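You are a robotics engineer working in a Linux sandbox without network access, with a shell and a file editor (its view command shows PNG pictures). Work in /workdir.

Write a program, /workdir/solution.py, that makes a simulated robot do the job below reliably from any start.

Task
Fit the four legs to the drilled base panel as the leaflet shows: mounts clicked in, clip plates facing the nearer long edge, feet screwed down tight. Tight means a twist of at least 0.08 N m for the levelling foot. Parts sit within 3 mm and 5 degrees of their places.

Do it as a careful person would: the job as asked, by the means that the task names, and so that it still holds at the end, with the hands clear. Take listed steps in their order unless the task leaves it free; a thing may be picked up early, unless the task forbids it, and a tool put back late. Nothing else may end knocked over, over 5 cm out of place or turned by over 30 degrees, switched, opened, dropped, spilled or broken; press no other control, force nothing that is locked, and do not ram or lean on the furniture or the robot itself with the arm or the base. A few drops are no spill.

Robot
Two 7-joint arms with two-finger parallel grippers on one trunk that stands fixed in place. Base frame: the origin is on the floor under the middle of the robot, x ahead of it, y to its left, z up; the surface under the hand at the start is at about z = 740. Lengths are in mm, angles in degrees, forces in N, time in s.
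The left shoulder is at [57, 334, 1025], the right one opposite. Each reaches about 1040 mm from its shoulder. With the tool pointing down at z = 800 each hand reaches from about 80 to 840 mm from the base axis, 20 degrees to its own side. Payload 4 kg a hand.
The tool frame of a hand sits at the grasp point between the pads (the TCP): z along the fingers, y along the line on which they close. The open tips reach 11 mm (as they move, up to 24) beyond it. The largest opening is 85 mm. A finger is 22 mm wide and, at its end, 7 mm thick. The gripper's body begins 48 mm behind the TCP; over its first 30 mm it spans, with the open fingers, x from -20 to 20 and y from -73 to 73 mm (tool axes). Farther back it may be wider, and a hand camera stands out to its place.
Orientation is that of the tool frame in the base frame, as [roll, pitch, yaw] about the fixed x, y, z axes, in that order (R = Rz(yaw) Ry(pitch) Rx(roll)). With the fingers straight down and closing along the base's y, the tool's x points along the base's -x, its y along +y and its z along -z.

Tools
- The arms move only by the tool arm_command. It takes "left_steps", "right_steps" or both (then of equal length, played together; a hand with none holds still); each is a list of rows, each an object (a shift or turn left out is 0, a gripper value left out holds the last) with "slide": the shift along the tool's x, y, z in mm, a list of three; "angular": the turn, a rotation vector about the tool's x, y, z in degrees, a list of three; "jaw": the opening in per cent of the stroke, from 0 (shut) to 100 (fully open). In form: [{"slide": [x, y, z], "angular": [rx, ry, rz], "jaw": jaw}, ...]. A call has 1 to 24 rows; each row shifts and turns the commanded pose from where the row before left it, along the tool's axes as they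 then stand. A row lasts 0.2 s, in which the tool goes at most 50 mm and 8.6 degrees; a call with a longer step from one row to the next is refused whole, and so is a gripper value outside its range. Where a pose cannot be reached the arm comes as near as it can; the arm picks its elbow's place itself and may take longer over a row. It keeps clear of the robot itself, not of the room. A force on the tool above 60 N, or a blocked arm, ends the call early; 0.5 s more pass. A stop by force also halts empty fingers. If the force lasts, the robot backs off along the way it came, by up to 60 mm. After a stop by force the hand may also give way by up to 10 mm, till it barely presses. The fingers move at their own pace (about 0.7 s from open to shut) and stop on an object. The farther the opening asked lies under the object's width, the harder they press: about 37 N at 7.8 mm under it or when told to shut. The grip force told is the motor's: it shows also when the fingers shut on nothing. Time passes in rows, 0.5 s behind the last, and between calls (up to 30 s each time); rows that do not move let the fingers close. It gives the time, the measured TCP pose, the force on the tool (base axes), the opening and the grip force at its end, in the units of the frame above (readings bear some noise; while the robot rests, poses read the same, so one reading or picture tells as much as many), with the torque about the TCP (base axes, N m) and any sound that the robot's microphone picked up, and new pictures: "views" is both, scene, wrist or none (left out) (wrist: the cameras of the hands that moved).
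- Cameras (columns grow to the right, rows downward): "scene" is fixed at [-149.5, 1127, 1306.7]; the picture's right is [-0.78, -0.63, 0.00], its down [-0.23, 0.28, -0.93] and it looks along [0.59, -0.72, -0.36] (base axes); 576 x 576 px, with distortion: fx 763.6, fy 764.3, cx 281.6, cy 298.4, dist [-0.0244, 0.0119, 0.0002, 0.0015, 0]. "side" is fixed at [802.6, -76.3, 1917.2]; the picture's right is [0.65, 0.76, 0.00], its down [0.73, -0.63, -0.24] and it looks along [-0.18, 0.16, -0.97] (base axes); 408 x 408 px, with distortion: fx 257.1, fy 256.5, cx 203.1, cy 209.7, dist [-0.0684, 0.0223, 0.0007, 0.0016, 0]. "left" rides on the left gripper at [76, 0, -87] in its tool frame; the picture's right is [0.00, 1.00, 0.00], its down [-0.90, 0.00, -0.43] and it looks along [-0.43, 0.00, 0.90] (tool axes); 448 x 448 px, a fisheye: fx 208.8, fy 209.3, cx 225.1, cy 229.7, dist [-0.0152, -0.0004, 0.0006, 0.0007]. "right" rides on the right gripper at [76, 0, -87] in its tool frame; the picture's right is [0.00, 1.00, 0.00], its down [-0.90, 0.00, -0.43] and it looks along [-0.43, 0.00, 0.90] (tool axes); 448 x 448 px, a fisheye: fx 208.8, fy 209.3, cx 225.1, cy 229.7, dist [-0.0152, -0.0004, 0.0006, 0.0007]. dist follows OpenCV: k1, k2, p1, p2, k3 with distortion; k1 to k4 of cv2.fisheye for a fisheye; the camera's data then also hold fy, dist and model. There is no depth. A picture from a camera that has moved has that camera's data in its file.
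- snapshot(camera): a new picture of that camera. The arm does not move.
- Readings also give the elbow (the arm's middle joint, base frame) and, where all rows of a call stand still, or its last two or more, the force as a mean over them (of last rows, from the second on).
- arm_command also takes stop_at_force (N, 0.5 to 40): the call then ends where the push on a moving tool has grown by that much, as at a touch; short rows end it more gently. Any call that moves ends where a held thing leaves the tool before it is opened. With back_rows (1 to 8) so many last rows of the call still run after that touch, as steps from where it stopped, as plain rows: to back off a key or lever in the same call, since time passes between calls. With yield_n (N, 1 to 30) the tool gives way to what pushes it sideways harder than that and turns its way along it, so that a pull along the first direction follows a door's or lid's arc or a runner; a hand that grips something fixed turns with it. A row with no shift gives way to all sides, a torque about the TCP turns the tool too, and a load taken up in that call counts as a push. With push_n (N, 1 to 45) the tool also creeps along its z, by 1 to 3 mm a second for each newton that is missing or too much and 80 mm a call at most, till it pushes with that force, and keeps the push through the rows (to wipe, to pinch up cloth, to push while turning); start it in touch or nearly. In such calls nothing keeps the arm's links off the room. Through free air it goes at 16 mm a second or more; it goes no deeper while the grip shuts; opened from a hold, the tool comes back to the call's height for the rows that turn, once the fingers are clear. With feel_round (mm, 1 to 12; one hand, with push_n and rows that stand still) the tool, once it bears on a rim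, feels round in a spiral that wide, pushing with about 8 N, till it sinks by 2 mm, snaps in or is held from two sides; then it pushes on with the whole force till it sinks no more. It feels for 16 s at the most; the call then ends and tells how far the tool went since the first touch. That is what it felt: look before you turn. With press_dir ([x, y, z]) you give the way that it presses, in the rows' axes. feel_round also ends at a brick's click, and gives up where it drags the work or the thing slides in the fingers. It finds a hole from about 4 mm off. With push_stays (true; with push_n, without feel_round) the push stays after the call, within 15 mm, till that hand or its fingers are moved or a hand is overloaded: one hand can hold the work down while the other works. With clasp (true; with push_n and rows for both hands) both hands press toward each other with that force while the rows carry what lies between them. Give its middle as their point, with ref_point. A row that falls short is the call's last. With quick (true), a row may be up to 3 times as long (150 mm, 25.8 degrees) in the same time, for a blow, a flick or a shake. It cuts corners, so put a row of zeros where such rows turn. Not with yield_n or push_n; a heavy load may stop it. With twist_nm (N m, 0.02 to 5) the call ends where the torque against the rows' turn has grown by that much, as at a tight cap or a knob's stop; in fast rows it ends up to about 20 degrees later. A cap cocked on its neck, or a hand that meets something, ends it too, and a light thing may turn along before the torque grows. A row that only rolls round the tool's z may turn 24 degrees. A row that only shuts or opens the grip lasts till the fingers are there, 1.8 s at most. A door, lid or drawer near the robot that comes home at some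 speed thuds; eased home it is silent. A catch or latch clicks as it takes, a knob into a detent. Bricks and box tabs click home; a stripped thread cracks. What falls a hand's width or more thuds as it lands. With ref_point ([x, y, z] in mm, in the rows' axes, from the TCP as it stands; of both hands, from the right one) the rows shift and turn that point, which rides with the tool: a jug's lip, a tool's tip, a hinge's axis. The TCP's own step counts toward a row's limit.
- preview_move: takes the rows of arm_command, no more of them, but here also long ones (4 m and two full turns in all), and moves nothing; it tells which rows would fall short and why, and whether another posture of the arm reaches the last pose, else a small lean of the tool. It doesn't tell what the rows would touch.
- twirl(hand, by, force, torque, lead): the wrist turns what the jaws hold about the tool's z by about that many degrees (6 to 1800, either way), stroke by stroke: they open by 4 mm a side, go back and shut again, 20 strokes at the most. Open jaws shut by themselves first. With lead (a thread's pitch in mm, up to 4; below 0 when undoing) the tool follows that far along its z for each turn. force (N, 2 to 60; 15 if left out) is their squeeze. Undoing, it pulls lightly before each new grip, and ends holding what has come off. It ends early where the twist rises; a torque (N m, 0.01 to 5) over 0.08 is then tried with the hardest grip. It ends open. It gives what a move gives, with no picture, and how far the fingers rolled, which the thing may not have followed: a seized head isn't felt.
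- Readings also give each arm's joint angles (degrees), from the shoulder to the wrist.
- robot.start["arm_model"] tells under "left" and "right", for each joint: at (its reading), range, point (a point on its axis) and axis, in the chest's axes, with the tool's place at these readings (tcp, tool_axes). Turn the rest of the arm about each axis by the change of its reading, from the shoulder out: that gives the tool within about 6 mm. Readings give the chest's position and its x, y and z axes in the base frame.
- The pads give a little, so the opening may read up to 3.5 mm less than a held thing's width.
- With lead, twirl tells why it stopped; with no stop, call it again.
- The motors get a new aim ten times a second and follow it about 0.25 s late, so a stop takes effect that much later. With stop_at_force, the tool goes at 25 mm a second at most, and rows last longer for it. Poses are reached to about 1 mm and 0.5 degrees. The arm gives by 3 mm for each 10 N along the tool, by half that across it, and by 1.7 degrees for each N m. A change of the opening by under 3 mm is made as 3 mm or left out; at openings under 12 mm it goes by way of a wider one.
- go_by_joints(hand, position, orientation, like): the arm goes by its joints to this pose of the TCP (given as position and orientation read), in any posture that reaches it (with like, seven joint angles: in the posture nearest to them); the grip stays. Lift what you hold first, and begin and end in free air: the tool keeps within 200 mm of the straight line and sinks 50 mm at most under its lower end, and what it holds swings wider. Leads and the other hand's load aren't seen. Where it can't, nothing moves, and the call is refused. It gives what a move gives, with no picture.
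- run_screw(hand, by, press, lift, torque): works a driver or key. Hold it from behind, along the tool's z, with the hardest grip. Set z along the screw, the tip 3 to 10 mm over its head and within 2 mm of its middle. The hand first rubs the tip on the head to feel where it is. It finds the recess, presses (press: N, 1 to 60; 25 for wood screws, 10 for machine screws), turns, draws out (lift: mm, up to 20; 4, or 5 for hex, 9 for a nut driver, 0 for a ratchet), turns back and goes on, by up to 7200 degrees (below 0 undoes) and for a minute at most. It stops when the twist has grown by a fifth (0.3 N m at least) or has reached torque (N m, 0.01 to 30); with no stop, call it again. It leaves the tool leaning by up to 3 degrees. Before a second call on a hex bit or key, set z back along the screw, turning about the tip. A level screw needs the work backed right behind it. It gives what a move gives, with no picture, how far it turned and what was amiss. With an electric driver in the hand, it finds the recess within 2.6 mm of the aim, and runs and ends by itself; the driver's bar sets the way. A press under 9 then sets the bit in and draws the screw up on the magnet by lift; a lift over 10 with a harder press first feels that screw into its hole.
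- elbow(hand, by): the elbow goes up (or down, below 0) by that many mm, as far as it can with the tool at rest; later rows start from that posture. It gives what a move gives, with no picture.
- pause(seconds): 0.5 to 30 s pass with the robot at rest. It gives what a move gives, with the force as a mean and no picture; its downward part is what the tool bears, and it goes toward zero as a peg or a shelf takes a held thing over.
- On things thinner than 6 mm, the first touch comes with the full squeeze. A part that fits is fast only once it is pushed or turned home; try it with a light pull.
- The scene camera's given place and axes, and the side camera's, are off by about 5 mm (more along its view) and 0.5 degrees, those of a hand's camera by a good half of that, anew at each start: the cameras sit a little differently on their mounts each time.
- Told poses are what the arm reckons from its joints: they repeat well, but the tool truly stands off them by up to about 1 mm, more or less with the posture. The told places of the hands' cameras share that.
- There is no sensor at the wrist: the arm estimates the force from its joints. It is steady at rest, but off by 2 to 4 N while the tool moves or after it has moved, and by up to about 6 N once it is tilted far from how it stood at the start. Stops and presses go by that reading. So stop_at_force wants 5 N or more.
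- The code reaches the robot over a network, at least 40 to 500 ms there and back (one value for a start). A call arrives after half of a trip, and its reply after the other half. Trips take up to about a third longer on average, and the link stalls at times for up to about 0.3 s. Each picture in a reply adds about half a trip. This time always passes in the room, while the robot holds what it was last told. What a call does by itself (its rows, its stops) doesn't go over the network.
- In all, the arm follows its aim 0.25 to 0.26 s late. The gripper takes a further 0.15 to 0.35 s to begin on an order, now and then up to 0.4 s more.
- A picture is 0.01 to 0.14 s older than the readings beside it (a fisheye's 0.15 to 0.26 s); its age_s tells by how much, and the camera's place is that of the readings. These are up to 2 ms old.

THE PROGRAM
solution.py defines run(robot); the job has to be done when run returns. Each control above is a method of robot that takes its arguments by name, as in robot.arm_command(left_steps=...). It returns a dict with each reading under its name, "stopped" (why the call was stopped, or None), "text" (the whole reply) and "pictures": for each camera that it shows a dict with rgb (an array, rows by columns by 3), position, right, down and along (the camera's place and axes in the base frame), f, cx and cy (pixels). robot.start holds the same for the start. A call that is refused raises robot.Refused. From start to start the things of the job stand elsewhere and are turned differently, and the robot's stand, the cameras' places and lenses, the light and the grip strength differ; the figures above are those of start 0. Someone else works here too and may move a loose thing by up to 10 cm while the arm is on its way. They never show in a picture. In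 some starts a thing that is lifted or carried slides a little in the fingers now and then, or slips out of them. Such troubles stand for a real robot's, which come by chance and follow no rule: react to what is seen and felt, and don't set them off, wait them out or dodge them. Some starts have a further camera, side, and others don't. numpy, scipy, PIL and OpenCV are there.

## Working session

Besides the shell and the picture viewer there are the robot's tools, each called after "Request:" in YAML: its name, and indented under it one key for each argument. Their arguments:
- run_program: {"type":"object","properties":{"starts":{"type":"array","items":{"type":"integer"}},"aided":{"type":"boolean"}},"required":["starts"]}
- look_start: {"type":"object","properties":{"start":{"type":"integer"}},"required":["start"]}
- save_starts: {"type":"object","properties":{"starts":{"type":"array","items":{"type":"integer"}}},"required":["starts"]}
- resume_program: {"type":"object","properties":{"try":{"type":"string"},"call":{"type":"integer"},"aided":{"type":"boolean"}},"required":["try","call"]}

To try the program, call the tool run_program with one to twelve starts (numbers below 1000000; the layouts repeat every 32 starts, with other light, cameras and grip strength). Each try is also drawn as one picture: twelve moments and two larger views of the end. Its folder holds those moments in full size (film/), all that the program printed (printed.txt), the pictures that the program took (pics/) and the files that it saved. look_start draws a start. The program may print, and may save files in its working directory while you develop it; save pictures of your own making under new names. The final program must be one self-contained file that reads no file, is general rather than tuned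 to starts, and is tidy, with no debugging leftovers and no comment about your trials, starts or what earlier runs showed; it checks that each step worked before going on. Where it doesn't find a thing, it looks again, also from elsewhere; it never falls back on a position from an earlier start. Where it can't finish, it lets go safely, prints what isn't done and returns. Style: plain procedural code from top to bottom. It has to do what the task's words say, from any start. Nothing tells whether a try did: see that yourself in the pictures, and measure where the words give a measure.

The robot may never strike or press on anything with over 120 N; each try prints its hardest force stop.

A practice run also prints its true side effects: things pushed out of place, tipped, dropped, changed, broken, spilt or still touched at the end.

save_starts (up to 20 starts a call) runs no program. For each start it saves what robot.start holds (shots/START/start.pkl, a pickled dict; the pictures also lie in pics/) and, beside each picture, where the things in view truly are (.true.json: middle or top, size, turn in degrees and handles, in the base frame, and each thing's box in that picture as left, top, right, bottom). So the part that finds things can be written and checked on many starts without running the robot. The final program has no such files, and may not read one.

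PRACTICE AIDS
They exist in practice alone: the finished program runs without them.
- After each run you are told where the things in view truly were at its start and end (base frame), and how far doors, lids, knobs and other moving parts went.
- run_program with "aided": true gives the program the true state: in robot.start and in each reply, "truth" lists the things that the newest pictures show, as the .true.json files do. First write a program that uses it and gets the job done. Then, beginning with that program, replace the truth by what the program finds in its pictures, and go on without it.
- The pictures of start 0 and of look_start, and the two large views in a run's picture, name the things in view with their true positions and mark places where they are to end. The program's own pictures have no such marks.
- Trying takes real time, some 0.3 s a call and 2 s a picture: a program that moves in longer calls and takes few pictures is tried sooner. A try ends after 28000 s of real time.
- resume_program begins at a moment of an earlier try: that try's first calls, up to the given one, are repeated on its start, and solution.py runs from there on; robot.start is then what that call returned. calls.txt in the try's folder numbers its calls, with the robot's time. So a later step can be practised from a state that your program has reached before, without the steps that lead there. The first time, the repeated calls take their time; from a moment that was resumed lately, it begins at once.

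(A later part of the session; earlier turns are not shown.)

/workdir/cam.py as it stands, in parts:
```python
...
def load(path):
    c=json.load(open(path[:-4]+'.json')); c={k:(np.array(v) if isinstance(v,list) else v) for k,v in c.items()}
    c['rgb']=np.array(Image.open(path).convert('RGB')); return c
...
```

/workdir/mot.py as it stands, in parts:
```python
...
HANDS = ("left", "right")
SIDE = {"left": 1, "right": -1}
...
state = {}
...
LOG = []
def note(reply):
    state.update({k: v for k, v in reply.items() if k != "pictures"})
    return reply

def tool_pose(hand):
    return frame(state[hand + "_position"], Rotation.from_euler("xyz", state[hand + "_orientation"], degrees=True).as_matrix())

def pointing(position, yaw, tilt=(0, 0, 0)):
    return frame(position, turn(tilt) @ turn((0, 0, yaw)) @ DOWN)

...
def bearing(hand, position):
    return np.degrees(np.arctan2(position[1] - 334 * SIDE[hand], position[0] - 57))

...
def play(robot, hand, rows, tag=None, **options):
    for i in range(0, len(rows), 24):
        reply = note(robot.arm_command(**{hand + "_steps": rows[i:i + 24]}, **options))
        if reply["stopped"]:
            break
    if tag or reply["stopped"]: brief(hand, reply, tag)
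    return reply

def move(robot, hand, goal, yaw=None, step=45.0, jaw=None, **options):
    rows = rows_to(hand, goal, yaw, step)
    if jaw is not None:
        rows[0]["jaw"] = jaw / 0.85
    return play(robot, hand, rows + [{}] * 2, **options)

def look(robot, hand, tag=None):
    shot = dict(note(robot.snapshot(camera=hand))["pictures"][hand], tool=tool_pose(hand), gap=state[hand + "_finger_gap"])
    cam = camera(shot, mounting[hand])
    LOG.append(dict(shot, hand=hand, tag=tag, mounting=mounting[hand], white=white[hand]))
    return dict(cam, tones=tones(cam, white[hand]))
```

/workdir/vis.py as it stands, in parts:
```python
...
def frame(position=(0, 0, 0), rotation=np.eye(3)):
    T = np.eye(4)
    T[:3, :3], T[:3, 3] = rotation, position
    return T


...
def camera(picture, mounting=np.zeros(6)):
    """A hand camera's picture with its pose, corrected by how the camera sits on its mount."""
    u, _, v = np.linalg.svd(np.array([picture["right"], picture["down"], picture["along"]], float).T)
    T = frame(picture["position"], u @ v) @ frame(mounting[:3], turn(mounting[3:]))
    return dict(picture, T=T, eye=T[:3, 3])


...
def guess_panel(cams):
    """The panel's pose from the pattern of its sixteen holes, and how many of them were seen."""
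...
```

```bash
cd /workdir; cat mot.py; cat exp.py; cat cam.py mont.py showlog.py
```

```text
# ---------------------------------------------------------------- moving

HANDS = ("left", "right")
SIDE = {"left": 1, "right": -1}
DOWN = np.diag([-1.0, 1.0, -1.0])
state = {}
mounting = {h: np.zeros(6) for h in HANDS}
white = {h: np.array([200, 195, 185.]) for h in HANDS}
LOG = []
def note(reply):
    state.update({k: v for k, v in reply.items() if k != "pictures"})
    return reply

def tool_pose(hand):
    return frame(state[hand + "_position"], Rotation.from_euler("xyz", state[hand + "_orientation"], degrees=True).as_matrix())

def pointing(position, yaw, tilt=(0, 0, 0)):
    return frame(position, turn(tilt) @ turn((0, 0, yaw)) @ DOWN)

def yaw_and_tilt(T, near):
    axis = np.cross((0, 0, -1), T[:3, 2])
    tilt = unit(axis) * np.degrees(np.arctan2(np.linalg.norm(axis), -T[2, 2]))
    return near + wrap(heading(turn(-tilt) @ T[:3, :3] @ DOWN) - near), tilt

def bearing(hand, position):
    return np.degrees(np.arctan2(position[1] - 334 * SIDE[hand], position[0] - 57))

def wrist_yaw(hand):
    T = tool_pose(hand)
    return yaw_and_tilt(T, bearing(hand, T[:3, 3]) + SIDE[hand] * (155 - state[hand + "_joint angles"][6]) / 0.9)[0]

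def rows_to(hand, goal, yaw=None, step=45.0, via=None):
    T = tool_pose(hand) if via is None else via
    yaw0, tilt0 = yaw_and_tilt(T, wrist_yaw(hand))
    yaw1, tilt1 = yaw_and_tilt(goal, yaw0 if yaw is None else yaw)
    p0, p1 = T[:3, 3], goal[:3, 3]
    count = int(np.ceil(max(np.linalg.norm(p1 - p0) / step, (abs(yaw1 - yaw0) + np.linalg.norm(tilt1 - tilt0)) / 8.4, 1)))
    rows = []
    for s in np.arange(1, count + 1) / count:
        ahead = pointing(p0 + s * (p1 - p0), yaw0 + s * (yaw1 - yaw0), tilt0 + s * (tilt1 - tilt0))
        change = np.linalg.inv(T) @ ahead
        rows.append({"slide": change[:3, 3].tolist(), "angular": Rotation.from_matrix(change[:3, :3]).as_rotvec(degrees=True).tolist()})
        T = ahead
    return rows

def brief(hand, r, tag):
    extra = [l for l in r['text'].split('\n') if not l.startswith(('left_','right_','time','chest','left j','right j','truth'))]
    print(tag, state['time'], state[hand+'_position'], state[hand+'_orientation'], 'F',state[hand+'_wrist_force'],'M',state[hand+'_ft_torque'],'gap',state[hand+'_finger_gap'],state[hand+'_finger_force'], r['stopped'], extra)

def play(robot, hand, rows, tag=None, **options):
    for i in range(0, len(rows), 24):
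        reply = note(robot.arm_command(**{hand + "_steps": rows[i:i + 24]}, **options))
        if reply["stopped"]:
            break
    if tag or reply["stopped"]: brief(hand, reply, tag)
    return reply

def move(robot, hand, goal, yaw=None, step=45.0, jaw=None, **options):
    rows = rows_to(hand, goal, yaw, step)
    if jaw is not None:
        rows[0]["jaw"] = jaw / 0.85
    return play(robot, hand, rows + [{}] * 2, **options)

def look(robot, hand, tag=None):
    shot = dict(note(robot.snapshot(camera=hand))["pictures"][hand], tool=tool_pose(hand), gap=state[hand + "_finger_gap"])
    cam = camera(shot, mounting[hand])
    LOG.append(dict(shot, hand=hand, tag=tag, mounting=mounting[hand], white=white[hand]))
    return dict(cam, tones=tones(cam, white[hand]))

import pickle
def show(T): return f"{T[:3,3].round(2).tolist()} yaw {heading(T):.2f} tilt {np.degrees(T[:2,2]).round(2).tolist()}"
ON_TABLE=(10,10,0.3,0.1,0.1,20)
def setup(robot,h):
    sg=SIDE[h]; shots=[]
    for p,yaw,t in (((600,20+sg*60,880),0,0),((530,20+sg*150,820),90,0),((530,20+sg*150,820),180,0),((600,20+sg*100,850),270,0),((660,20+sg*120,860),180,25),((660,20+sg*120,860),10,25)):
        move(robot,h,pointing(p,sg*yaw,(0,-t,0)),sg*yaw); shots.append(look(robot,h,'cal'))
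    r=calibrate(shots,np.array([604,24,756,0,88,155.])); print(r)
    mounting[h],panel,white[h]=r[:3]
    return panel
def pick(robot,h,kind,T,yaw,tipz,opening):
    p=T[:3,3]
    move(robot,h,pointing((p[0],p[1],900),yaw),yaw,jaw=85)
    move(robot,h,pointing((p[0],p[1],740+PARTS[kind]['height']+40),yaw),yaw)
    c=look(robot,h,('table',kind)); T,q=fit_part(kind,T,[c],ON_TABLE); print(kind,show(T),q)
    w={'mount':44,'tube':34,'foot':54,'clip':42}[kind]
    move(robot,h,pointing(apply(T,(0,0,tipz+finger_tip(w))),yaw),jaw=opening,step=15,tag='at')
    before=np.linalg.inv(tool_pose(h))@T
    play(robot,h,[{'jaw':0}],tag='grip')
    G=np.linalg.inv(tool_pose(h))@T; G[1,3]=0
    move(robot,h,frame((0,0,910-tool_pose(h)[2,3]))@tool_pose(h),step=25,tag='lift')
    return G
def held(robot,h,kind,G):
    c=look(robot,h,('held',kind,G)); T,q=fit_part(kind,c['tool']@G,[c],(3,3,0.5,1,1,3)); G2=np.linalg.inv(c['tool'])@T
    print('held',kind,show(frame(rotation=DOWN)@G),'->',show(frame(rotation=DOWN)@G2),q); return G2

def side(robot,tag):
    look(robot,'left',tag)
def run(robot):
    note(robot.start); h='right'
    mounting[h]=np.array([0.88,-0.21,1.32,0.08,0.23,-0.09]); white[h]=np.array([205,199,181.])
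    panel=np.array([604.6,23.45,755.7,-0.05,88,155]); z0=panel[2]-16
    legs=leg_places(panel); leg=legs[0]
    move(robot,'left',pointing((500,200,950),30),30)
    move(robot,'left',pointing((516,130,900),270),270)
    move(robot,'left',pointing((516,0,860),270,(-45,0,0)),270,tag='leftcam')
    move(robot,h,pointing((516,-131,900),0),0); move(robot,h,pointing((516,-131,830),0),0)
    c=look(robot,h); M,q=fit_part('mount',leg@upright(0,0,-9,90),[c],(2,2,0.3,0.1,0.1,3)); print('mount',show(M),q)
    leg=upright(*M[:2,3],panel[2],0)
    G=pick(robot,h,'tube',upright(696.5,-255,z0,-13),-13,52,55)
    goal=leg@upright(0,0,25,0)
    at=lambda dz: frame((0,0,dz))@goal@np.linalg.inv(G)
    move(robot,h,at(70),0); G=held(robot,h,'tube',G); move(robot,h,at(15),step=20,tag='hover'); side(robot,'t0')
    held(robot,h,'tube',G)
    move(robot,h,at(3),tag='near')
    print(show(tool_pose(h)@G),show(goal))
    r=play(robot,h,[{}]*8,push_n=20,feel_round=3,tag='feel'); print(show(tool_pose(h)@G)); print(r.keys())
    side(robot,'t1')
    play(robot,h,[{}]*8,push_n=40,tag='push'); print(show(tool_pose(h)@G))
    play(robot,h,[{'slide':[0,0,-1]}]*6,stop_at_force=6,tag='pull'); print(show(tool_pose(h)@G))
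    play(robot,h,[{}]*8,push_n=30,tag='push'); print(show(tool_pose(h)@G))
    play(robot,h,[{'jaw':65}],tag='open')
    move(robot,h,at(55),jaw=85); side(robot,'t2')
    c=look(robot,h); U,q=fit_part('tube',frame((0,0,-20))@goal,[c],(1,1,5,1,1,0.1)); print('after',show(U),q)
    move(robot,h,at(80))
    G=pick(robot,h,'clip',upright(489.4,-355.9,z0,172),-8,2,60)
    goal=U@upright(0,0,85,180)
    move(robot,h,at(40),0); move(robot,h,at(15),step=20,tag='hover'); G=held(robot,h,'clip',G); side(robot,'c0')
    move(robot,h,at(3),tag='near')
    print(show(tool_pose(h)@G),show(goal))
    play(robot,h,[{'slide':[0,0,2]}]*8,stop_at_force=6,tag='down'); print(show(tool_pose(h)@G)); side(robot,'c1')
    play(robot,h,[{}]*8,push_n=12,feel_round=3,tag='feel'); print(show(tool_pose(h)@G)); side(robot,'c2')
    play(robot,h,[{}]*16,push_n=20,tag='push'); print(show(tool_pose(h)@G)); side(robot,'c3'); look(robot,h)
    play(robot,h,[{'jaw':70}],tag='open'); side(robot,'c4')
    move(robot,h,at(40),step=20,tag='up'); look(robot,h)
    move(robot,h,at(60),jaw=85)
    G=pick(robot,h,'foot',upright(555.1,-449.5,z0,0),-90,8,75)
    goal=U@upright(0,0,85,0)
    move(robot,h,at(40),-90); move(robot,h,at(15),step=20,tag='hover'); G=held(robot,h,'foot',G); side(robot,'f0')
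    move(robot,h,at(3),tag='near')
    print(show(tool_pose(h)@G),show(goal))
    play(robot,h,[{}]*8,push_n=10,feel_round=3,tag='feel'); print(show(tool_pose(h)@G)); side(robot,'f1')
    for i in range(4):
        r=note(robot.twirl(hand=h,by=720,force=20,torque=0.15,lead=2.5)); brief(h,r,'twirl'); side(robot,'f2')
    move(robot,h,at(40),step=20,jaw=85,tag='up'); look(robot,h)
    pickle.dump(LOG,open('log.pkl','wb'))
import numpy as np, json, cv2
from PIL import Image
def load(path):
    c=json.load(open(path[:-4]+'.json')); c={k:(np.array(v) if isinstance(v,list) else v) for k,v in c.items()}
    c['rgb']=np.array(Image.open(path).convert('RGB')); return c
def axes(c):
    M=np.array([c['right'],c['down'],c['along']],float); U,_,V=np.linalg.svd(M); return U@V
def proj(c,P):
    q=(np.asarray(P,float)-c['position'])@axes(c).T
    k=c['dist']
    if c['model']=='fisheye':
        r=np.hypot(q[...,0],q[...,1])+1e-12; t=np.arctan2(r,q[...,2]); t2=t*t
        s=t*(1+t2*(k[0]+t2*(k[1]+t2*(k[2]+t2*k[3]))))/r
        x,y=q[...,0]*s,q[...,1]*s
    else:
        a,b=q[...,0]/q[...,2],q[...,1]/q[...,2]; r2=a*a+b*b; s=1+r2*(k[0]+r2*(k[1]+r2*k[4]))
        x=a*s+2*k[2]*a*b+k[3]*(r2+2*a*a); y=b*s+k[2]*(r2+2*b*b)+2*k[3]*a*b
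    return np.stack([c['cx']+c['f']*x,c['cy']+c['fy']*y],-1)
def ray(c,uv):
    uv=np.asarray(uv,float); x=(uv[...,0]-c['cx'])/c['f']; y=(uv[...,1]-c['cy'])/c['fy']; k=c['dist']
    if c['model']=='fisheye':
        d=np.hypot(x,y)+1e-12; t=d.copy()
        for _ in range(8):
            t2=t*t; t=d/(1+t2*(k[0]+t2*(k[1]+t2*(k[2]+t2*k[3]))))
        q=np.stack([np.sin(t)*x/d,np.sin(t)*y/d,np.cos(t)],-1)
    else:
        a,b=x.copy(),y.copy()
        for _ in range(10):
            r2=a*a+b*b; s=1+r2*(k[0]+r2*(k[1]+r2*k[4]))
            a,b=(x-2*k[2]*a*b-k[3]*(r2+2*a*a))/s,(y-k[2]*(r2+2*b*b)-2*k[3]*a*b)/s
        q=np.stack([a,b,np.ones_like(a)],-1); q/=np.linalg.norm(q,axis=-1,keepdims=True)
    return q@axes(c)
def onz(c,uv,z):
    d=ray(c,uv); return c['position']+d*((z-c['position'][2])/d[...,2])[...,None]
def tri(obs):
    A=np.zeros((3,3));b=np.zeros(3)
    for c,uv in obs:
        d=ray(c,uv); M=np.eye(3)-np.outer(d,d); A+=M; b+=M@c['position']
    return np.linalg.solve(A,b)
def plane(c,o,u,v,w,h,res=0.25,interp=cv2.INTER_CUBIC):
    a,b=np.meshgrid(np.arange(int(w/res))*res,np.arange(int(h/res))*res)
    P=np.array(o,float)+a[...,None]*np.array(u,float)+b[...,None]*np.array(v,float)
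    m=proj(c,P).astype(np.float32); return cv2.remap(c['rgb'],m[...,0],m[...,1],interp)
from scipy.spatial.transform import Rotation as Rot
def corr(c,p):
    A=axes(c); B=Rot.from_rotvec(p[3:6]).as_matrix()@A
    return dict(c,position=c['position']+p[:3]@A,right=B[0],down=B[1],along=B[2])
def grid(im,res,step=10,o=0):
    im=im.copy()
    for k in np.arange(o,im.shape[1]*res,step): im[::4,min(int(round(k/res)),im.shape[1]-1)]=(0,255,255)
    for k in np.arange(o,im.shape[0]*res,step): im[min(int(round(k/res)),im.shape[0]-1),::4]=(0,255,255)
    return im
def gam(im,g=0.6): return (255*(im/255.)**g).astype(np.uint8)
import sys
from PIL import Image, ImageDraw
def mont(files,out,cols=3,size=None,crop=None):
    ims=[Image.open(f).convert('RGB') for f in files]
    if crop: ims=[i.crop(crop) for i in ims]
    if size: ims=[i.resize((size,int(size*i.size[1]/i.size[0])),Image.LANCZOS) for i in ims]
    w=max(i.size[0] for i in ims);h=max(i.size[1] for i in ims)
    W=Image.new('RGB',(w*cols,h*((len(ims)+cols-1)//cols)))
    for k,(i,f) in enumerate(zip(ims,files)):
        ImageDraw.Draw(i).text((3,3),f.split('/')[-1],fill=(255,255,0))
        W.paste(i,((k%cols)*w,(k//cols)*h))
    W.save(out)
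if __name__=='__main__':
    import argparse
    a=argparse.ArgumentParser();a.add_argument('files',nargs='+');a.add_argument('-o',default='v/a.png');a.add_argument('-c',type=int,default=3);a.add_argument('-s',type=int);a.add_argument('-x')
    a=a.parse_args(); mont(a.files,a.o,a.c,a.s,tuple(map(int,a.x.split(','))) if a.x else None)
import pickle,sys,numpy as np,cv2
from PIL import Image
def sheet(L,out='v/a.png',cols=4,crop=(124,130,324,370),Z=2,g=0.7):
    ims=[]
    for i,d in L:
        im=(255*(d['rgb'][crop[1]:crop[3],crop[0]:crop[2]]/255.)**g).astype(np.uint8)
        im=cv2.resize(im,None,fx=Z,fy=Z,interpolation=cv2.INTER_CUBIC)
        t=d['tag']; cv2.putText(im,f"{i} {d['hand'][0]} {t if isinstance(t,str) or t is None else t[:2]}",(3,14),0,0.5,(255,255,0),1); ims.append(im)
    while len(ims)%cols: ims.append(0*ims[0])
    Image.fromarray(np.vstack([np.hstack(ims[i:i+cols]) for i in range(0,len(ims),cols)])).save(out)
```

```bash
cd /workdir; python mont.py start0/pics/000_scene.png start0/pics/000_side.png start0/pics/000_left.png start0/pics/000_right.png -c 2 -s 700 -o v/a.png; cat shots/0/pics/*scene*.true.json | head -80; ls shots/0/pics; ls runs/007_start0 runs/007_start0/pics | head -40
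```

```text
{"time_s": 0.0, "things": [{"name": "leg tube", "centre": [746.0, 508.0, 782.0], "size": [34.0, 34.0, 85.0], "yaw": -77.0, "tilt": 0, "foot_top_z": [740.0, 825.0], "box": [66, 338, 94, 396]}, {"name": "kickboard clip", "centre": [472.0, 449.0, 748.0], "size": [46.0, 49.0, 16.0], "yaw": -113.0, "tilt": 0, "foot_top_z": [740.0, 756.0], "box": [222, 417, 262, 448]}, {"name": "leg tube", "centre": [789.0, -480.0, 782.0], "size": [34.0, 34.0, 85.0], "yaw": -68.0, "tilt": 0, "foot_top_z": [740.0, 825.0], "box": [387, 208, 402, 244]}, {"name": "kickboard clip", "centre": [484.0, -354.0, 748.0], "size": [46.0, 49.0, 16.0], "yaw": -98.0, "tilt": 0, "foot_top_z": [740.0, 756.0], "box": [472, 272, 500, 288]}, {"name": "leg tube", "centre": [703.0, 283.0, 782.0], "size": [34.0, 34.0, 85.0], "yaw": -8.0, "tilt": 0, "foot_top_z": [740.0, 825.0], "box": [192, 303, 214, 355]}, {"name": "kickboard clip", "centre": [624.0, 424.0, 748.0], "size": [46.0, 49.0, 16.0], "yaw": 88.0, "tilt": 0, "foot_top_z": [740.0, 756.0], "box": [154, 377, 193, 404]}, {"name": "leg tube", "centre": [697.0, -253.0, 782.0], "size": [34.0, 34.0, 85.0], "yaw": -13.0, "tilt": 0, "foot_top_z": [740.0, 825.0], "box": [367, 235, 385, 276]}, {"name": "kickboard clip", "centre": [581.0, -355.0, 748.0], "size": [46.0, 49.0, 16.0], "yaw": 111.0, "tilt": 0, "foot_top_z": [740.0, 756.0], "box": [432, 263, 456, 277]}, {"name": "leg mount", "centre": [465.0, 292.0, 757.0], "size": [70.0, 52.0, 34.0], "yaw": -177.0, "tilt": 0, "foot_top_z": [740.0, 774.0], "box": [283, 370, 339, 407]}, {"name": "levelling foot", "centre": [716.0, 403.0, 755.0], "size": [54.0, 54.0, 30.0], "yaw": 165.0, "tilt": 0, "foot_top_z": [740.0, 770.0], "box": [128, 350, 163, 377]}, {"name": "leg mount", "centre": [482.0, -257.0, 757.0], "size":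 [70.0, 52.0, 34.0], "yaw": -60.0, "tilt": 0, "foot_top_z": [740.0, 774.0], "box": [451, 277, 478, 301]}, {"name": "levelling foot", "centre": [556.0, -448.0, 755.0], "size": [54.0, 54.0, 30.0], "yaw": -114.0, "tilt": 0, "foot_top_z": [740.0, 770.0], "box": [462, 249, 486, 267]}, {"name": "leg mount", "centre": [577.0, 311.0, 757.0], "size": [70.0, 52.0, 34.0], "yaw": -119.0, "tilt": 0, "foot_top_z": [740.0, 774.0], "box": [222, 354, 273, 388]}, {"name": "levelling foot", "centre": [866.0, 255.0, 755.0], "size": [54.0, 54.0, 30.0], "yaw": -106.0, "tilt": 0, "foot_top_z": [740.0, 770.0], "box": [138, 303, 167, 325]}, {"name": "leg mount", "centre": [592.0, -258.0, 757.0], "size": [70.0, 52.0, 34.0], "yaw": 81.0, "tilt": 0, "foot_top_z": [740.0, 774.0], "box": [399, 265, 438, 288]}, {"name": "levelling foot", "centre": [672.0, -357.0, 755.0], "size": [54.0, 54.0, 30.0], "yaw": -117.0, "tilt": 0, "foot_top_z": [740.0, 770.0], "box": [398, 248, 422, 266]}]}000_left.json
000_left.png
000_left.true.json
000_right.json
000_right.png
000_right.true.json
000_scene.json
000_scene.png
000_scene.true.json
000_side.json
000_side.png
000_side.true.json
runs/007_start0:
calls.txt
film
film.png
log.pkl
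pics
printed.txt
solution.py

runs/007_start0/pics:
076_right.json
076_right.png
079_right.json
079_right.png
085_right.json
085_right.png
088_left.json
088_left.png
089_right.json
089_right.png
093_left.json
093_left.png
100_left.json
100_left.png
101_right.json
101_right.png
105_right.json
105_right.png
112_right.json
112_right.png
113_left.json
113_left.png
117_left.json
117_left.png
120_left.json
120_left.png
122_left.json
122_left.png
123_right.json
123_right.png
```

View /workdir/v/a.png

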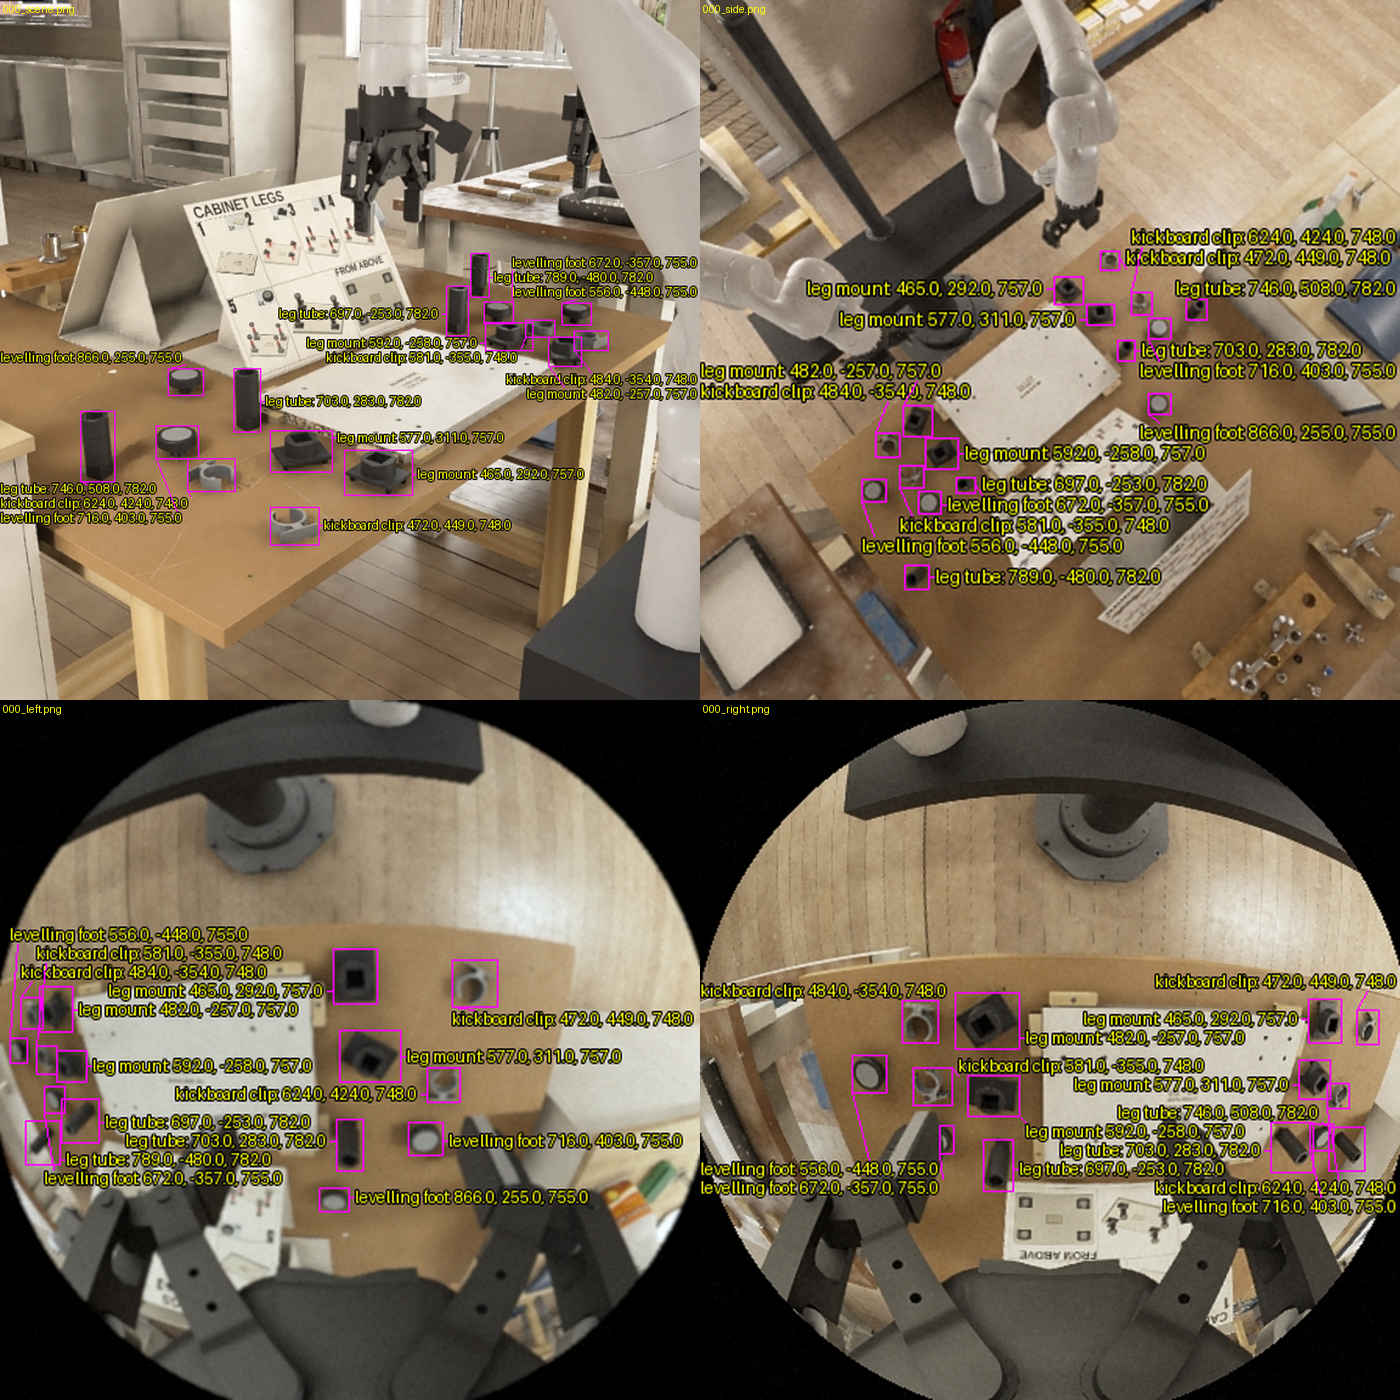

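```bash
cd /workdir; cat > t8.py <<'E'
import pickle,numpy as np
P=pickle.load(open('panels.pkl','rb'))
for s in range(32):
    d=pickle.load(open(f'shots/{s}/start.pkl','rb'))
    print(s,d['chest position'],np.round(np.degrees(d['chest axes'][0][1]),2),d['left_position'],d['right_position'],d['left_orientation'],list(d['pictures']), np.round(P[s],0) if not isinstance(P[s],tuple) else np.round(P[s][1],0))
print(d.keys()); print(d['arm_model']); print({k:v for k,v in d['pictures']['left'].items() if k!='rgb'})
E
python t8.py; cat runs/007_start0/printed.txt | cut -c1-330 | head -60
```

```text
0 [0.1, -0.2, 1024.7] -0.01 [462.1, 285.8, 1075.7] [425.5, -174.9, 1062.6] [180.0, 0.1, -180.0] ['scene', 'right', 'left', 'side'] [605.  21. 756.  -0.  88. 155.]
1 [-0.0, -0.1, 1024.9] 0.0 [485.5, 244.2, 1065.7] [426.7, -171.2, 1082.7] [180.0, 0.0, 180.0] ['scene', 'right', 'left', 'side'] [599.  73. 756.  -0.  88. 155.]
2 [0.1, 0.1, 1024.6] -0.01 [416.6, 194.8, 1080.9] [510.8, -187.7, 1003.4] [180.0, 0.0, 180.0] ['scene', 'right', 'left', 'side'] [604.  28. 756.   0.  88. 155.]
3 [-0.1, 0.1, 1024.9] 0.0 [522.6, 304.9, 997.5] [442.4, -125.5, 1051.9] [-180.0, 0.0, -180.0] ['scene', 'right', 'left', 'side'] [604.  25. 756.  -0.  88. 155.]
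4 [-0.1, -0.2, 1024.8] -0.01 [539.7, 318.3, 1000.2] [500.2, -210.6, 1057.7] [-180.0, 0.0, 180.0] ['scene', 'right', 'left', 'side'] [600.  73. 756.   0.  88. 155.]
5 [0.0, 0.1, 1024.9] -0.01 [412.2, 203.4, 1081.1] [475.9, -261.7, 1068.5] [179.9, -0.1, -179.9] ['scene', 'right', 'left', 'side'] [657. -26. 756.   0.  88. 155.]
6 [0.0, 0.0, 1024.7] 0.0 [477.0, 260.1, 1035.9] [502.8, -205.9, 987.6] [-180.0, 0.0, 179.9] ['scene', 'right', 'left', 'side'] [603.  24. 756.   0.  88. 155.]
7 [-0.1, -0.1, 1024.9] -0.01 [433.3, 153.3, 1068.0] [481.7, -252.7, 1030.1] [-180.0, 0.0, 180.0] ['scene', 'right', 'left', 'side'] [605. -74. 756.  -0.  88. 155.]
8 [-0.2, -0.1, 1024.8] 0.0 [486.0, 242.8, 1046.1] [509.8, -189.3, 1012.1] [180.0, 0.0, 180.0] ['scene', 'right', 'left', 'side'] [604.  75. 756.  -0.  88. 155.]
9 [0.0, 0.0, 1024.8] -0.01 [491.1, 232.2, 1017.0] [487.7, -239.1, 1013.5] [-180.0, 0.0, 180.0] ['scene', 'right', 'left', 'side'] [604.  25. 756.   0.  88. 155.]
10 [0.0, -0.0, 1024.9] -0.01 [519.0, 160.4, 996.1] [476.7, -261.6, 1023.8] [180.0, 0.0, -179.8] ['scene', 'right', 'left', 'side'] [604.  23. 756.  -0.  88. 155.]
11 [0.1, -0.2, 1024.7] -0.01 [509.6, 189.2, 989.3] [500.6, -212.2, 1044.7] [-180.0, 0.0, -180.0] ['scene', 'right', 'left', 'side'] [601.  25. 756.   0.  88. 155.]
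12 [-0.1, 0.1, 1025.1] 0.0 [433.2, 154.9, 1080.3] [509.1, -189.5, 981.2] [-180.0, 0.0, 180.0] ['scene', 'right', 'left', 'side'] [604.  25. 756.   0.  88. 155.]
13 [0.0, 0.0, 1024.8] -0.01 [510.2, 351.9, 998.5] [443.3, -122.8, 1067.3] [-180.0, 0.0, -179.9] ['scene', 'right', 'left', 'side'] [603. 129. 756.  -0.  88. 155.]
14 [-0.0, 0.0, 1024.7] -0.01 [482.8, 249.2, 1033.9] [443.3, -120.7, 1066.6] [180.0, -0.1, 179.6] ['scene', 'right', 'left', 'side'] [606. 124. 756.  -0.  88. 155.]
15 [-0.0, 0.1, 1024.7] 0.0 [511.9, 183.3, 1019.9] [432.7, -155.2, 1053.2] [180.0, 0.0, -180.0] ['scene', 'right', 'left', 'side'] [606.  22. 756.  -0.  88. 155.]
16 [0.0, 0.2, 1024.7] -0.01 [534.3, 240.7, 993.6] [486.4, -242.6, 1044.7] [180.0, 0.0, -180.0] ['scene', 'right', 'left', 'side'] [606. -29. 756.   0.  88. 155.]
17 [0.0, -0.0, 1024.8] -0.01 [478.5, 258.3, 1057.6] [442.4, -124.7, 1062.9] [180.0, 0.0, -180.0] ['scene', 'right', 'left', 'side'] [604.  75. 756.   0.  88. 155.]
18 [0.1, -0.1, 1024.7] -0.01 [470.5, 271.3, 1077.2] [430.1, -162.9, 1067.8] [-179.9, -0.1, -180.0] ['scene', 'right', 'left', 'side'] [601. 121. 756.   0.  88. 155.]
19 [-0.1, 0.1, 1024.9] -0.01 [484.4, 245.8, 992.5] [526.6, -134.1, 984.8] [-180.0, 0.0, 180.0] ['scene', 'right', 'left', 'side'] [656.  73. 756.  -0.  88. 155.]
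20 [0.0, 0.1, 1024.7] -0.01 [512.3, 181.2, 1044.3] [524.3, -236.7, 985.4] [-179.9, 0.1, -180.0] ['scene', 'right', 'left', 'side'] [605.  19. 756.   0.  88. 155.]
21 [0.1, -0.0, 1024.9] -0.01 [475.0, 263.6, 1072.3] [517.1, -167.4, 990.9] [-180.0, -0.1, 180.0] ['scene', 'right', 'left', 'side'] [604.  23. 756.   0.  88. 155.]
22 [0.1, -0.0, 1024.8] -0.01 [448.7, 99.4, 1036.8] [513.3, -359.9, 985.3] [-180.0, 0.0, 180.0] ['scene', 'right', 'left', 'side'] [602. -28. 756.  -0.  88. 155.]
23 [-0.1, -0.0, 1024.7] 0.0 [523.7, 344.7, 1012.0] [535.2, -93.4, 1003.2] [179.9, 0.0, 180.0] ['scene', 'right', 'left', 'side'] [599. 121. 756.   0.  88. 155.]
24 [0.1, 0.1, 1024.7] -0.01 [460.9, 288.4, 1064.7] [514.5, -175.9, 1025.4] [-179.9, 0.1, -180.0] ['scene', 'right', 'left', 'side'] [613.  74. 756.   0.  88. 155.]
25 [0.0, 0.0, 1024.8] 0.0 [507.5, 194.3, 1013.8] [444.1, -119.8, 1044.4] [-180.0, 0.0, -180.0] ['scene', 'right', 'left', 'side'] [599.  77. 756.  -0.  88. 155.]
26 [0.0, 0.2, 1024.8] -0.01 [492.3, 228.9, 1034.3] [509.7, -187.1, 1043.2] [180.0, 0.0, 179.9] ['scene', 'right', 'left', 'side'] [602. -27. 756.  -0.  88. 155.]
27 [0.2, -0.0, 1024.7] 0.0 [477.6, 259.0, 1040.6] [482.2, -250.8, 989.8] [180.0, 0.0, -180.0] ['scene', 'right', 'left', 'side'] [600. -28. 756.   0.  88. 155.]
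28 [-0.1, 0.1, 1025.0] -0.01 [504.7, 201.6, 1008.1] [476.8, -260.8, 1073.6] [180.0, 0.0, 180.0] ['scene', 'right', 'left', 'side'] [602.  74. 756.  -0.  88. 155.]
29 [-0.1, -0.0, 1024.7] -0.01 [493.9, 226.4, 998.8] [469.4, -274.0, 1060.0] [-180.0, 0.0, 179.9] ['scene', 'right', 'left', 'side'] [604.  26. 756.  -0.  88. 155.]
30 [0.0, 0.1, 1024.6] -0.01 [514.0, 174.1, 1040.4] [417.5, -192.2, 1075.4] [-180.0, -0.1, 179.9] ['scene', 'right', 'left', 'side'] [604.  20. 756.   0.  88. 155.]
31 [-0.0, 0.0, 1024.8] -0.01 [525.8, 325.4, 979.2] [528.3, -127.3, 1018.0] [-180.0, 0.0, -180.0] ['scene', 'right', 'left', 'side'] [606.  22. 756.  -0.  88. 155.]
dict_keys(['stopped', 'text', 'time', 'left_position', 'left_orientation', 'left_wrist_force', 'left_ft_torque', 'left_finger_gap', 'left_finger_force', 'left_joint angles', 'left_elbow', 'right_position', 'right_orientation', 'right_wrist_force', 'right_ft_torque', 'right_finger_gap', 'right_finger_force', 'right_joint angles', 'right_elbow', 'chest position', 'chest axes', 'pictures', 'arm_model'])
{'left': {'at': [-37.17, 41.19, -68.39, 86.25, 38.62, 78.83, 146.18], 'range': [[-175.0, 175.0], [-126.0, 126.0], [-175.0, 175.0], [2.0, 145.0], [-175.0, 175.0], [-117.0, 117.0], [-175.0, 175.0]], 'point': [[60.0, 330.0, -128.4], [56.8, 334.3, 0.0], [163.3, 423.1, 158.3], [271.6, 502.2, 320.5], [439.4, 383.8, 284.3], [525.6, 325.8, 263.9], [525.7, 325.6, 96.4]], 'axis': [[0.0, 0.0, -1.0], [-0.6042, 0.7968, 0.0], [0.5248, 0.3979, 0.7525], [0.335, 0.7161, -0.6123], [0.8152, -0.5462, -0.1927], [0.5566, 0.8308, 0.0001], [0.0009, -0.0004, -1.0]], 'slides': [False, False, False, False, False, False, False], 'tcp': [525.8, 325.5, -45.6], 'tool_axes': [[-1.0, 0.0001, -0.0009], [0.0001, 1.0, -0.0004], [0.0009, -0.0004, -1.0]]}, 'right': {'at':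 [3.14, 33.36, -36.43, 72.36, 19.33, 80.26, 141.81], 'range': [[-175.0, 175.0], [-126.0, 126.0], [-175.0, 175.0], [2.0, 145.0], [-175.0, 175.0], [-117.0, 117.0], [-175.0, 175.0]], 'point': [[60.0, -330.0, -128.4], [60.3, -335.4, 0.0], [176.1, -335.4, 175.7], [288.2, -324.1, 353.5], [446.3, -192.2, 320.5], [528.3, -127.5, 302.6], [528.2, -127.3, 135.2]], 'axis': [[0.0, 0.0, 1.0], [-0.0548, 0.9985, 0.0], [-0.549, -0.0301, -0.8353], [-0.5393, 0.7762, 0.3265], [-0.7749, -0.6092, 0.1685], [-0.618, 0.7861, 0.0001], [-0.0004, -0.0005, 1.0]], 'slides': [False, False, False, False, False, False, False], 'tcp': [528.3, -127.2, -6.9], 'tool_axes': [[-1.0, 0.0004, -0.0004], [0.0004, 1.0, 0.0005], [0.0004, 0.0005, -1.0]]}}
{'position': array([ 448.8,  324.3, 1065.2]), 'right': array([ 7.e-04,  1.e+00, -2.e-04]), 'down': array([ 9.022e-01, -6.000e-04,  4.313e-01]), 'along': array([ 4.313e-01, -5.000e-04, -9.022e-01]), 'f': 208.8, 'cx': 225.1, 'cy': 229.7, 'fy': 209.3, 'dist': array([-0.0152, -0.0004,  0.0006,  0.0007]), 'model': 'fisheye', 'age_s': 0.23}
leftcam 109.8 [516.3, 0.2, 859.8] [-180.0, 44.9, 89.9] F [-1.9, 0.7, 0.1] M [0.11, -0.41, 0.38] gap 85.1 0.0 None []
mount [515.86, -130.18, 746.63] yaw 89.67 tilt [-0.0, -0.0] 0.9682804120831326
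tube [696.6, -254.9, 739.65] yaw -11.34 tilt [-0.02, 0.01] 0.9699387844641244
at 118.3 [696.4, -254.8, 815.3] [179.9, 0.3, 167.1] F [0.4, -0.7, 1.6] M [-0.01, 0.22, 0.1] gap 55.2 0.0 None []
grip 120.2 [696.5, -254.9, 815.6] [179.9, 0.3, 167.1] F [0.2, -0.8, 1.9] M [-0.01, 0.19, 0.1] gap 34.1 36.7 None []
lift 122.0 [697.7, -255.0, 910.3] [179.9, 0.3, 167.1] F [-1.3, 1.1, 0.1] M [-0.23, -0.13, -0.04] gap 34.1 36.5 None []
held tube [-0.31, 0.0, -75.95] yaw 1.56 tilt [0.28, 0.1] -> [-0.96, -1.03, -75.93] yaw 1.26 tilt [0.6, -0.14] 0.7035364753382074
hover 125.7 [515.6, -129.0, 871.7] [-180.0, 0.7, 178.5] F [0.7, 1.2, 0.4] M [-0.25, 0.28, 0.02] gap 34.1 37.0 None []
held tube [-0.96, -1.03, -75.93] yaw 1.26 tilt [0.6, -0.14] -> [-1.07, -1.14, -75.9] yaw 1.37 tilt [0.61, -0.02] 0.4286369284483981
near 127.0 [516.2, -128.8, 859.0] [-179.6, 0.3, 179.0] F [-1.2, 0.6, 0.1] M [-0.17, -0.13, 0.04] gap 34.1 37.1 None []
[515.61, -130.35, 783.07] yaw 0.25 tilt [0.3, 0.25] [515.86, -130.18, 780.7] yaw 0.00 tilt [0.0, 0.0]
feel 145.4 [513.3, -128.9, 837.1] [-179.7, 1.5, -179.8] F [5.6, -2.0, 9.9] M [-0.27, -0.1, -0.36] gap 34.1 36.7 None ['the right tool went since the first touch: [-2.7, 0.1, 0.3]']
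[514.33, -130.32, 761.17] yaw 1.45 tilt [-0.9, 0.15]
dict_keys(['stopped', 'text', 'time', 'left_position', 'left_orientation', 'left_wrist_force', 'left_mean force', 'left_ft_torque', 'left_finger_gap', 'left_finger_force', 'left_joint angles', 'left_elbow', 'right_position', 'right_orientation', 'right_wrist_force', 'right_mean force', 'right_ft_torque', 'right_finger_gap', 'rig
push 147.7 [515.2, -128.4, 836.6] [-179.7, 2.1, 180.0] F [-0.6, -8.0, 39.2] M [-0.13, -0.22, -0.24] gap 34.1 37.0 None []
[517.02, -129.83, 760.69] yaw 1.25 tilt [-1.5, 0.16]
pull 148.7 [515.3, -128.3, 836.6] [-179.5, 2.0, 179.8] F [-2.0, -0.6, 2.7] M [-0.03, -0.17, -0.09] gap 34.1 36.7 stopped in row 2 (right hand): the force on the tool changed by as much as was asked; the commanded pose now lies on the row's line, as far along as the tool got ["stopped in row 2 (right hand): the force on the tool 
[516.98, -130.0, 760.69] yaw 1.05 tilt [-1.4, 0.36]
push 150.8 [515.3, -128.2, 836.6] [-179.5, 2.3, 179.7] F [-9.6, -5.2, 30.4] M [-0.03, 0.02, -0.16] gap 34.1 37.1 None []
[517.38, -129.9, 760.7] yaw 0.95 tilt [-1.7, 0.37]
open 152.5 [515.2, -128.3, 836.5] [-179.5, 2.3, 179.7] F [-1.6, -0.5, 1.1] M [0.01, -0.08, -0.08] gap 55.7 0.1 None []
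after [513.02, -132.47, 759.66] yaw 0.01 tilt [2.09, 1.73] 0.651806084853272
clip [489.58, -355.78, 739.79] yaw 172.15 tilt [-0.01, 0.0] 0.8955043223048093
at 160.7 [489.1, -356.3, 764.3] [-180.0, 0.1, 172.3] F [-0.4, 0.1, 2.6] M [-0.02, 0.2, 0.1] gap 60.5 0.0 None []
grip 162.4 [489.9, -356.1, 764.8] [-180.0, 0.2, 172.3] F [-0.7, 0.0, 2.4] M [0.03, 0.13, -0.03] gap 42.5 36.4 None []
lift 164.6 [490.5, -355.6, 910.3] [-180.0, 0.2, 172.3] F [-1.3, 1.3, 0.3] M [-0.27, -0.04, -0.18] gap 42.5 36.5 None []
hover 168.1 [517.6, -129.1, 884.1] [-178.1, -2.2, 179.7] F [0.4, 0.2, 2.0] M [0.06, 0.08, 0.0] gap 42.5 37.2 None []
held clip [-0.45, 0.0, -25.01] yaw 179.85 tilt [0.19, 0.0] -> [-0.76, -1.32, -24.83] yaw 178.98 tilt [0.01, -0.38] 0.48508528952046387
near 169.5 [517.2, -128.1, 872.6] [-178.1, -2.1, -178.9] F [0.2, -0.5, 2.7] M [0.1, 0.17, -0.11] gap 42.5 36.0 None []
[515.57, -130.27, 847.87] yaw -179.89 tilt [2.08, 1.56] [516.13, -129.9, 844.57] yaw -179.99 tilt [2.09, 1.73]
down 171.7 [516.7, -128.7, 856.6] [-178.1, -2.1, -178.9] F [-0.1, 0.0, 1.8] M [-0.17, 0.05, -0.19] gap 42.5 36.5 None []
[515.07, -130.87, 831.87] yaw -179.89 tilt [2.08, 1.56]
feel 192.1 [518.8, -131.6, 806.4] [-178.7, -2.4, 179.2] F [-8.5, 3.5, 9.1] M [0.13, 0.24, 0.01] gap 42.5 36.7 None ['the right tool went since the first touch: [2.7, -2.2, -0.4]']
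[516.97, -133.46, 781.66] yaw 178.20 tilt [2.42, 0.89]
push 196.0 [518.7, -131.9, 805.6] [-178.9, -2.2, -179.9] F [-9.9, 1.7, 20.0] M [0.21, 0.21, -0.06] gap 42.5 36.5 None []
[516.99, -133.7, 780.84] yaw 179.10 tilt [2.21, 0.72]
open 197.8 [518.9, -131.5, 805.5] [-178.9, -2.3, -179.9] F [-0.3, -0.6, 1.0] M [-0.15, -0.01, 0.0] gap 59.2 0.0 None []
up 200.1 [521.8, -130.5, 899.0] [-177.1, -2.1, -179.5] F [0.3, -0.3, 0.1] M [0.08, 0.29, 0.0] gap 59.2 0.1 None []
foot [555.28, -450.17, 739.6] yaw -3.61 tilt [-0.0, 0.01] 0.825473127851886
at 207.8 [555.7, -450.5, 768.4] [-179.9, 0.1, 90.2] F [-1.3, 0.3, 2.4] M [0.02, -0.09, 0.04] gap 75.2 0.1 None []
grip 209.7 [555.7, -450.5, 768.8] [-179.9, 0.1, 90.2] F [-1.4, 0.4, 2.4] M [0.01, -0.1, 0.04] gap 53.7 36.7 None []
lift 211.8 [555.5, -450.4, 909.0] [-179.9, 0.1, 90.2] F [-1.1, -0.9, 0.1] M [0.01, -0.02, -0.11] gap 53.7 36.8 None []
hover 215.8 [517.5, -129.6, 889.6] [-177.6, 1.9, 93.6] F [0.3, -0.6, 1.9] M [0.06, 0.26, -0.04] gap 53.7 36.8 None []
held foot [-0.39, 0.0, -29.2] yaw 86.19 tilt [0.09, -0.1] -> [-0.34, -0.18, -29.44] yaw 86.15 tilt [-0.53, 0.02] 0.7980082018822618
near 217.1 [517.2, -128.9, 876.6] [-177.7, 1.2, 94.1] F [-0.3, 0.6, 2.5] M [-0.26, 0.02, -0.06] gap 53.7 36.4 None []
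[515.86, -129.27, 847.19] yaw 0.24 tilt [2.19, 1.89] [516.13, -129.9, 844.57] yaw 0.01 tilt [2.09, 1.73]
feel 234.4 [518.9, -133.7, 873.0] [-178.6, 0.6, 94.9] F [0.0, 0.8, 9.3] M [-0.15, 0.18, -0.18] gap 53.7 36.8 None ['the right tool went since the first touch: [0.8, -5.5, -2.0]']
[518.0, -133.74, 843.57] yaw 1.05 tilt [1.32, 1.25]
twirl 284.8 [518.2, -130.4, 869.7] [177.8, -0.6, -85.9] F [-0.6, -0.5, 0.8] M [-0.03, -0.09, 0.01] gap 66.0 0.0 None ['fingers rolled: 720.0', 'strokes: 5']
twirl 340.1 [519.6, -130.7, 867.7] [178.3, 2.1, -31.9] F [-1.3, -1.5, 2.2] M [0.12, -0.07, 0.11] gap 66.9 0.2 the twist at the wrist rose to the torque asked for ['fingers rolled: 540.0', 'strokes: 6', 'stopped: the twist at the wrist rose to the torque asked for']
twirl 352.6 [519.3, -131.0, 868.0] [178.4, 2.0, -36.1] F [-1.3, -0.5, 1.4] M [0.13, -0.05, -0.07] gap 66.0 0.1 the twist at the wrist rose to the torque asked for ['fingers rolled: 2.0', 'strokes: 2', 'stopped: the twist at the wrist rose to the torque asked for']
twirl 364.6 [518.9, -131.1, 868.3] [178.5, 2.1, -39.4] F [-1.0, -1.0, 1.0] M [0.09, -0.21, -0.16] gap 66.4 0.1 the twist at the wrist rose to the torque asked for ['fingers rolled: 2.0', 'strokes: 2', 'stopped: the twist at the wrist rose to the torque asked for']
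up 369.0 [517.8, -129.8, 914.2] [-177.9, 1.0, 93.7] F [0.1, 0.2, 0.5] M [-0.09, 0.2, 0.1] gap 85.1 0.0 None []
```

```bash
cd /workdir; cat > exp.py <<'E'

import pickle, time
def err(h,goal):
    T=tool_pose(h); return np.round(np.r_[T[:3,3]-goal[:3,3],Rotation.from_matrix(T[:3,:3]@goal[:3,:3].T).as_rotvec(degrees=True)],2).tolist()
def run(robot):
    t0=time.time(); print('wall',time.strftime('%H:%M:%S'))
    note(robot.start)
    sc,panel=guess_panel([camera(robot.start['pictures'][h]) for h in HANDS]); px,py=panel[:2]
    for h in HANDS:
        sg=SIDE[h]
        for tag,(x,y,z),yaw,t in (('near',(-40,250,985),10,0),('near',(-20,460,985),10,0),('cal',(-70,140,860),10,0),('cal',(-70,140,860),100,0),('cal',(-70,140,860),190,0),('cal',(0,120,860),280,0),('cal',(90,120,870),190,25),('far',(140,280,950),180,30),('far',(130,450,950),180,30)):
            p=np.array([px+x,py+sg*y,z]); b=bearing(h,p); yw=b+sg*yaw
            tilt=t*np.array([np.sin(np.radians(b)),-np.cos(np.radians(b)),0]); g=pointing(p,yw,tilt)
            if tag=='cal' and yaw==10: move(robot,h,pointing((p[0],p[1],930),yw),yw)
            r=move(robot,h,g,yw); c=look(robot,h,tag); print(h,tag,state['time'],err(h,g),state[h+'_joint angles'])
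            if tag=='cal' and yaw==100:
                for k in range(3):
                    move(robot,h,g,yw); print('   again',err(h,g))
            if tag=='cal' and yaw==190 and t==0:
                for k in range(3):
                    play(robot,h,[{'slide':[0,0,-20]},{'slide':[0,0,20]},{},{}]); print('   updown',err(h,g))
            if tag=='cal' and t==25: move(robot,h,frame((0,0,80))@g,yw)
        r=robot.preview_move(**{h+'_steps':[{'slide':[0,0,300]},{'angular':[0,0,300]}]}); print(r)
        move(robot,h,pointing((400,sg*480,1000),sg*100),sg*100)
    pickle.dump(dict(log=LOG,panel=panel),open('log.pkl','wb')); print('wall',time.strftime('%H:%M:%S'),state['time'])
E
cat vis.py mot.py exp.py > solution.py
```

```text
(no output)
```

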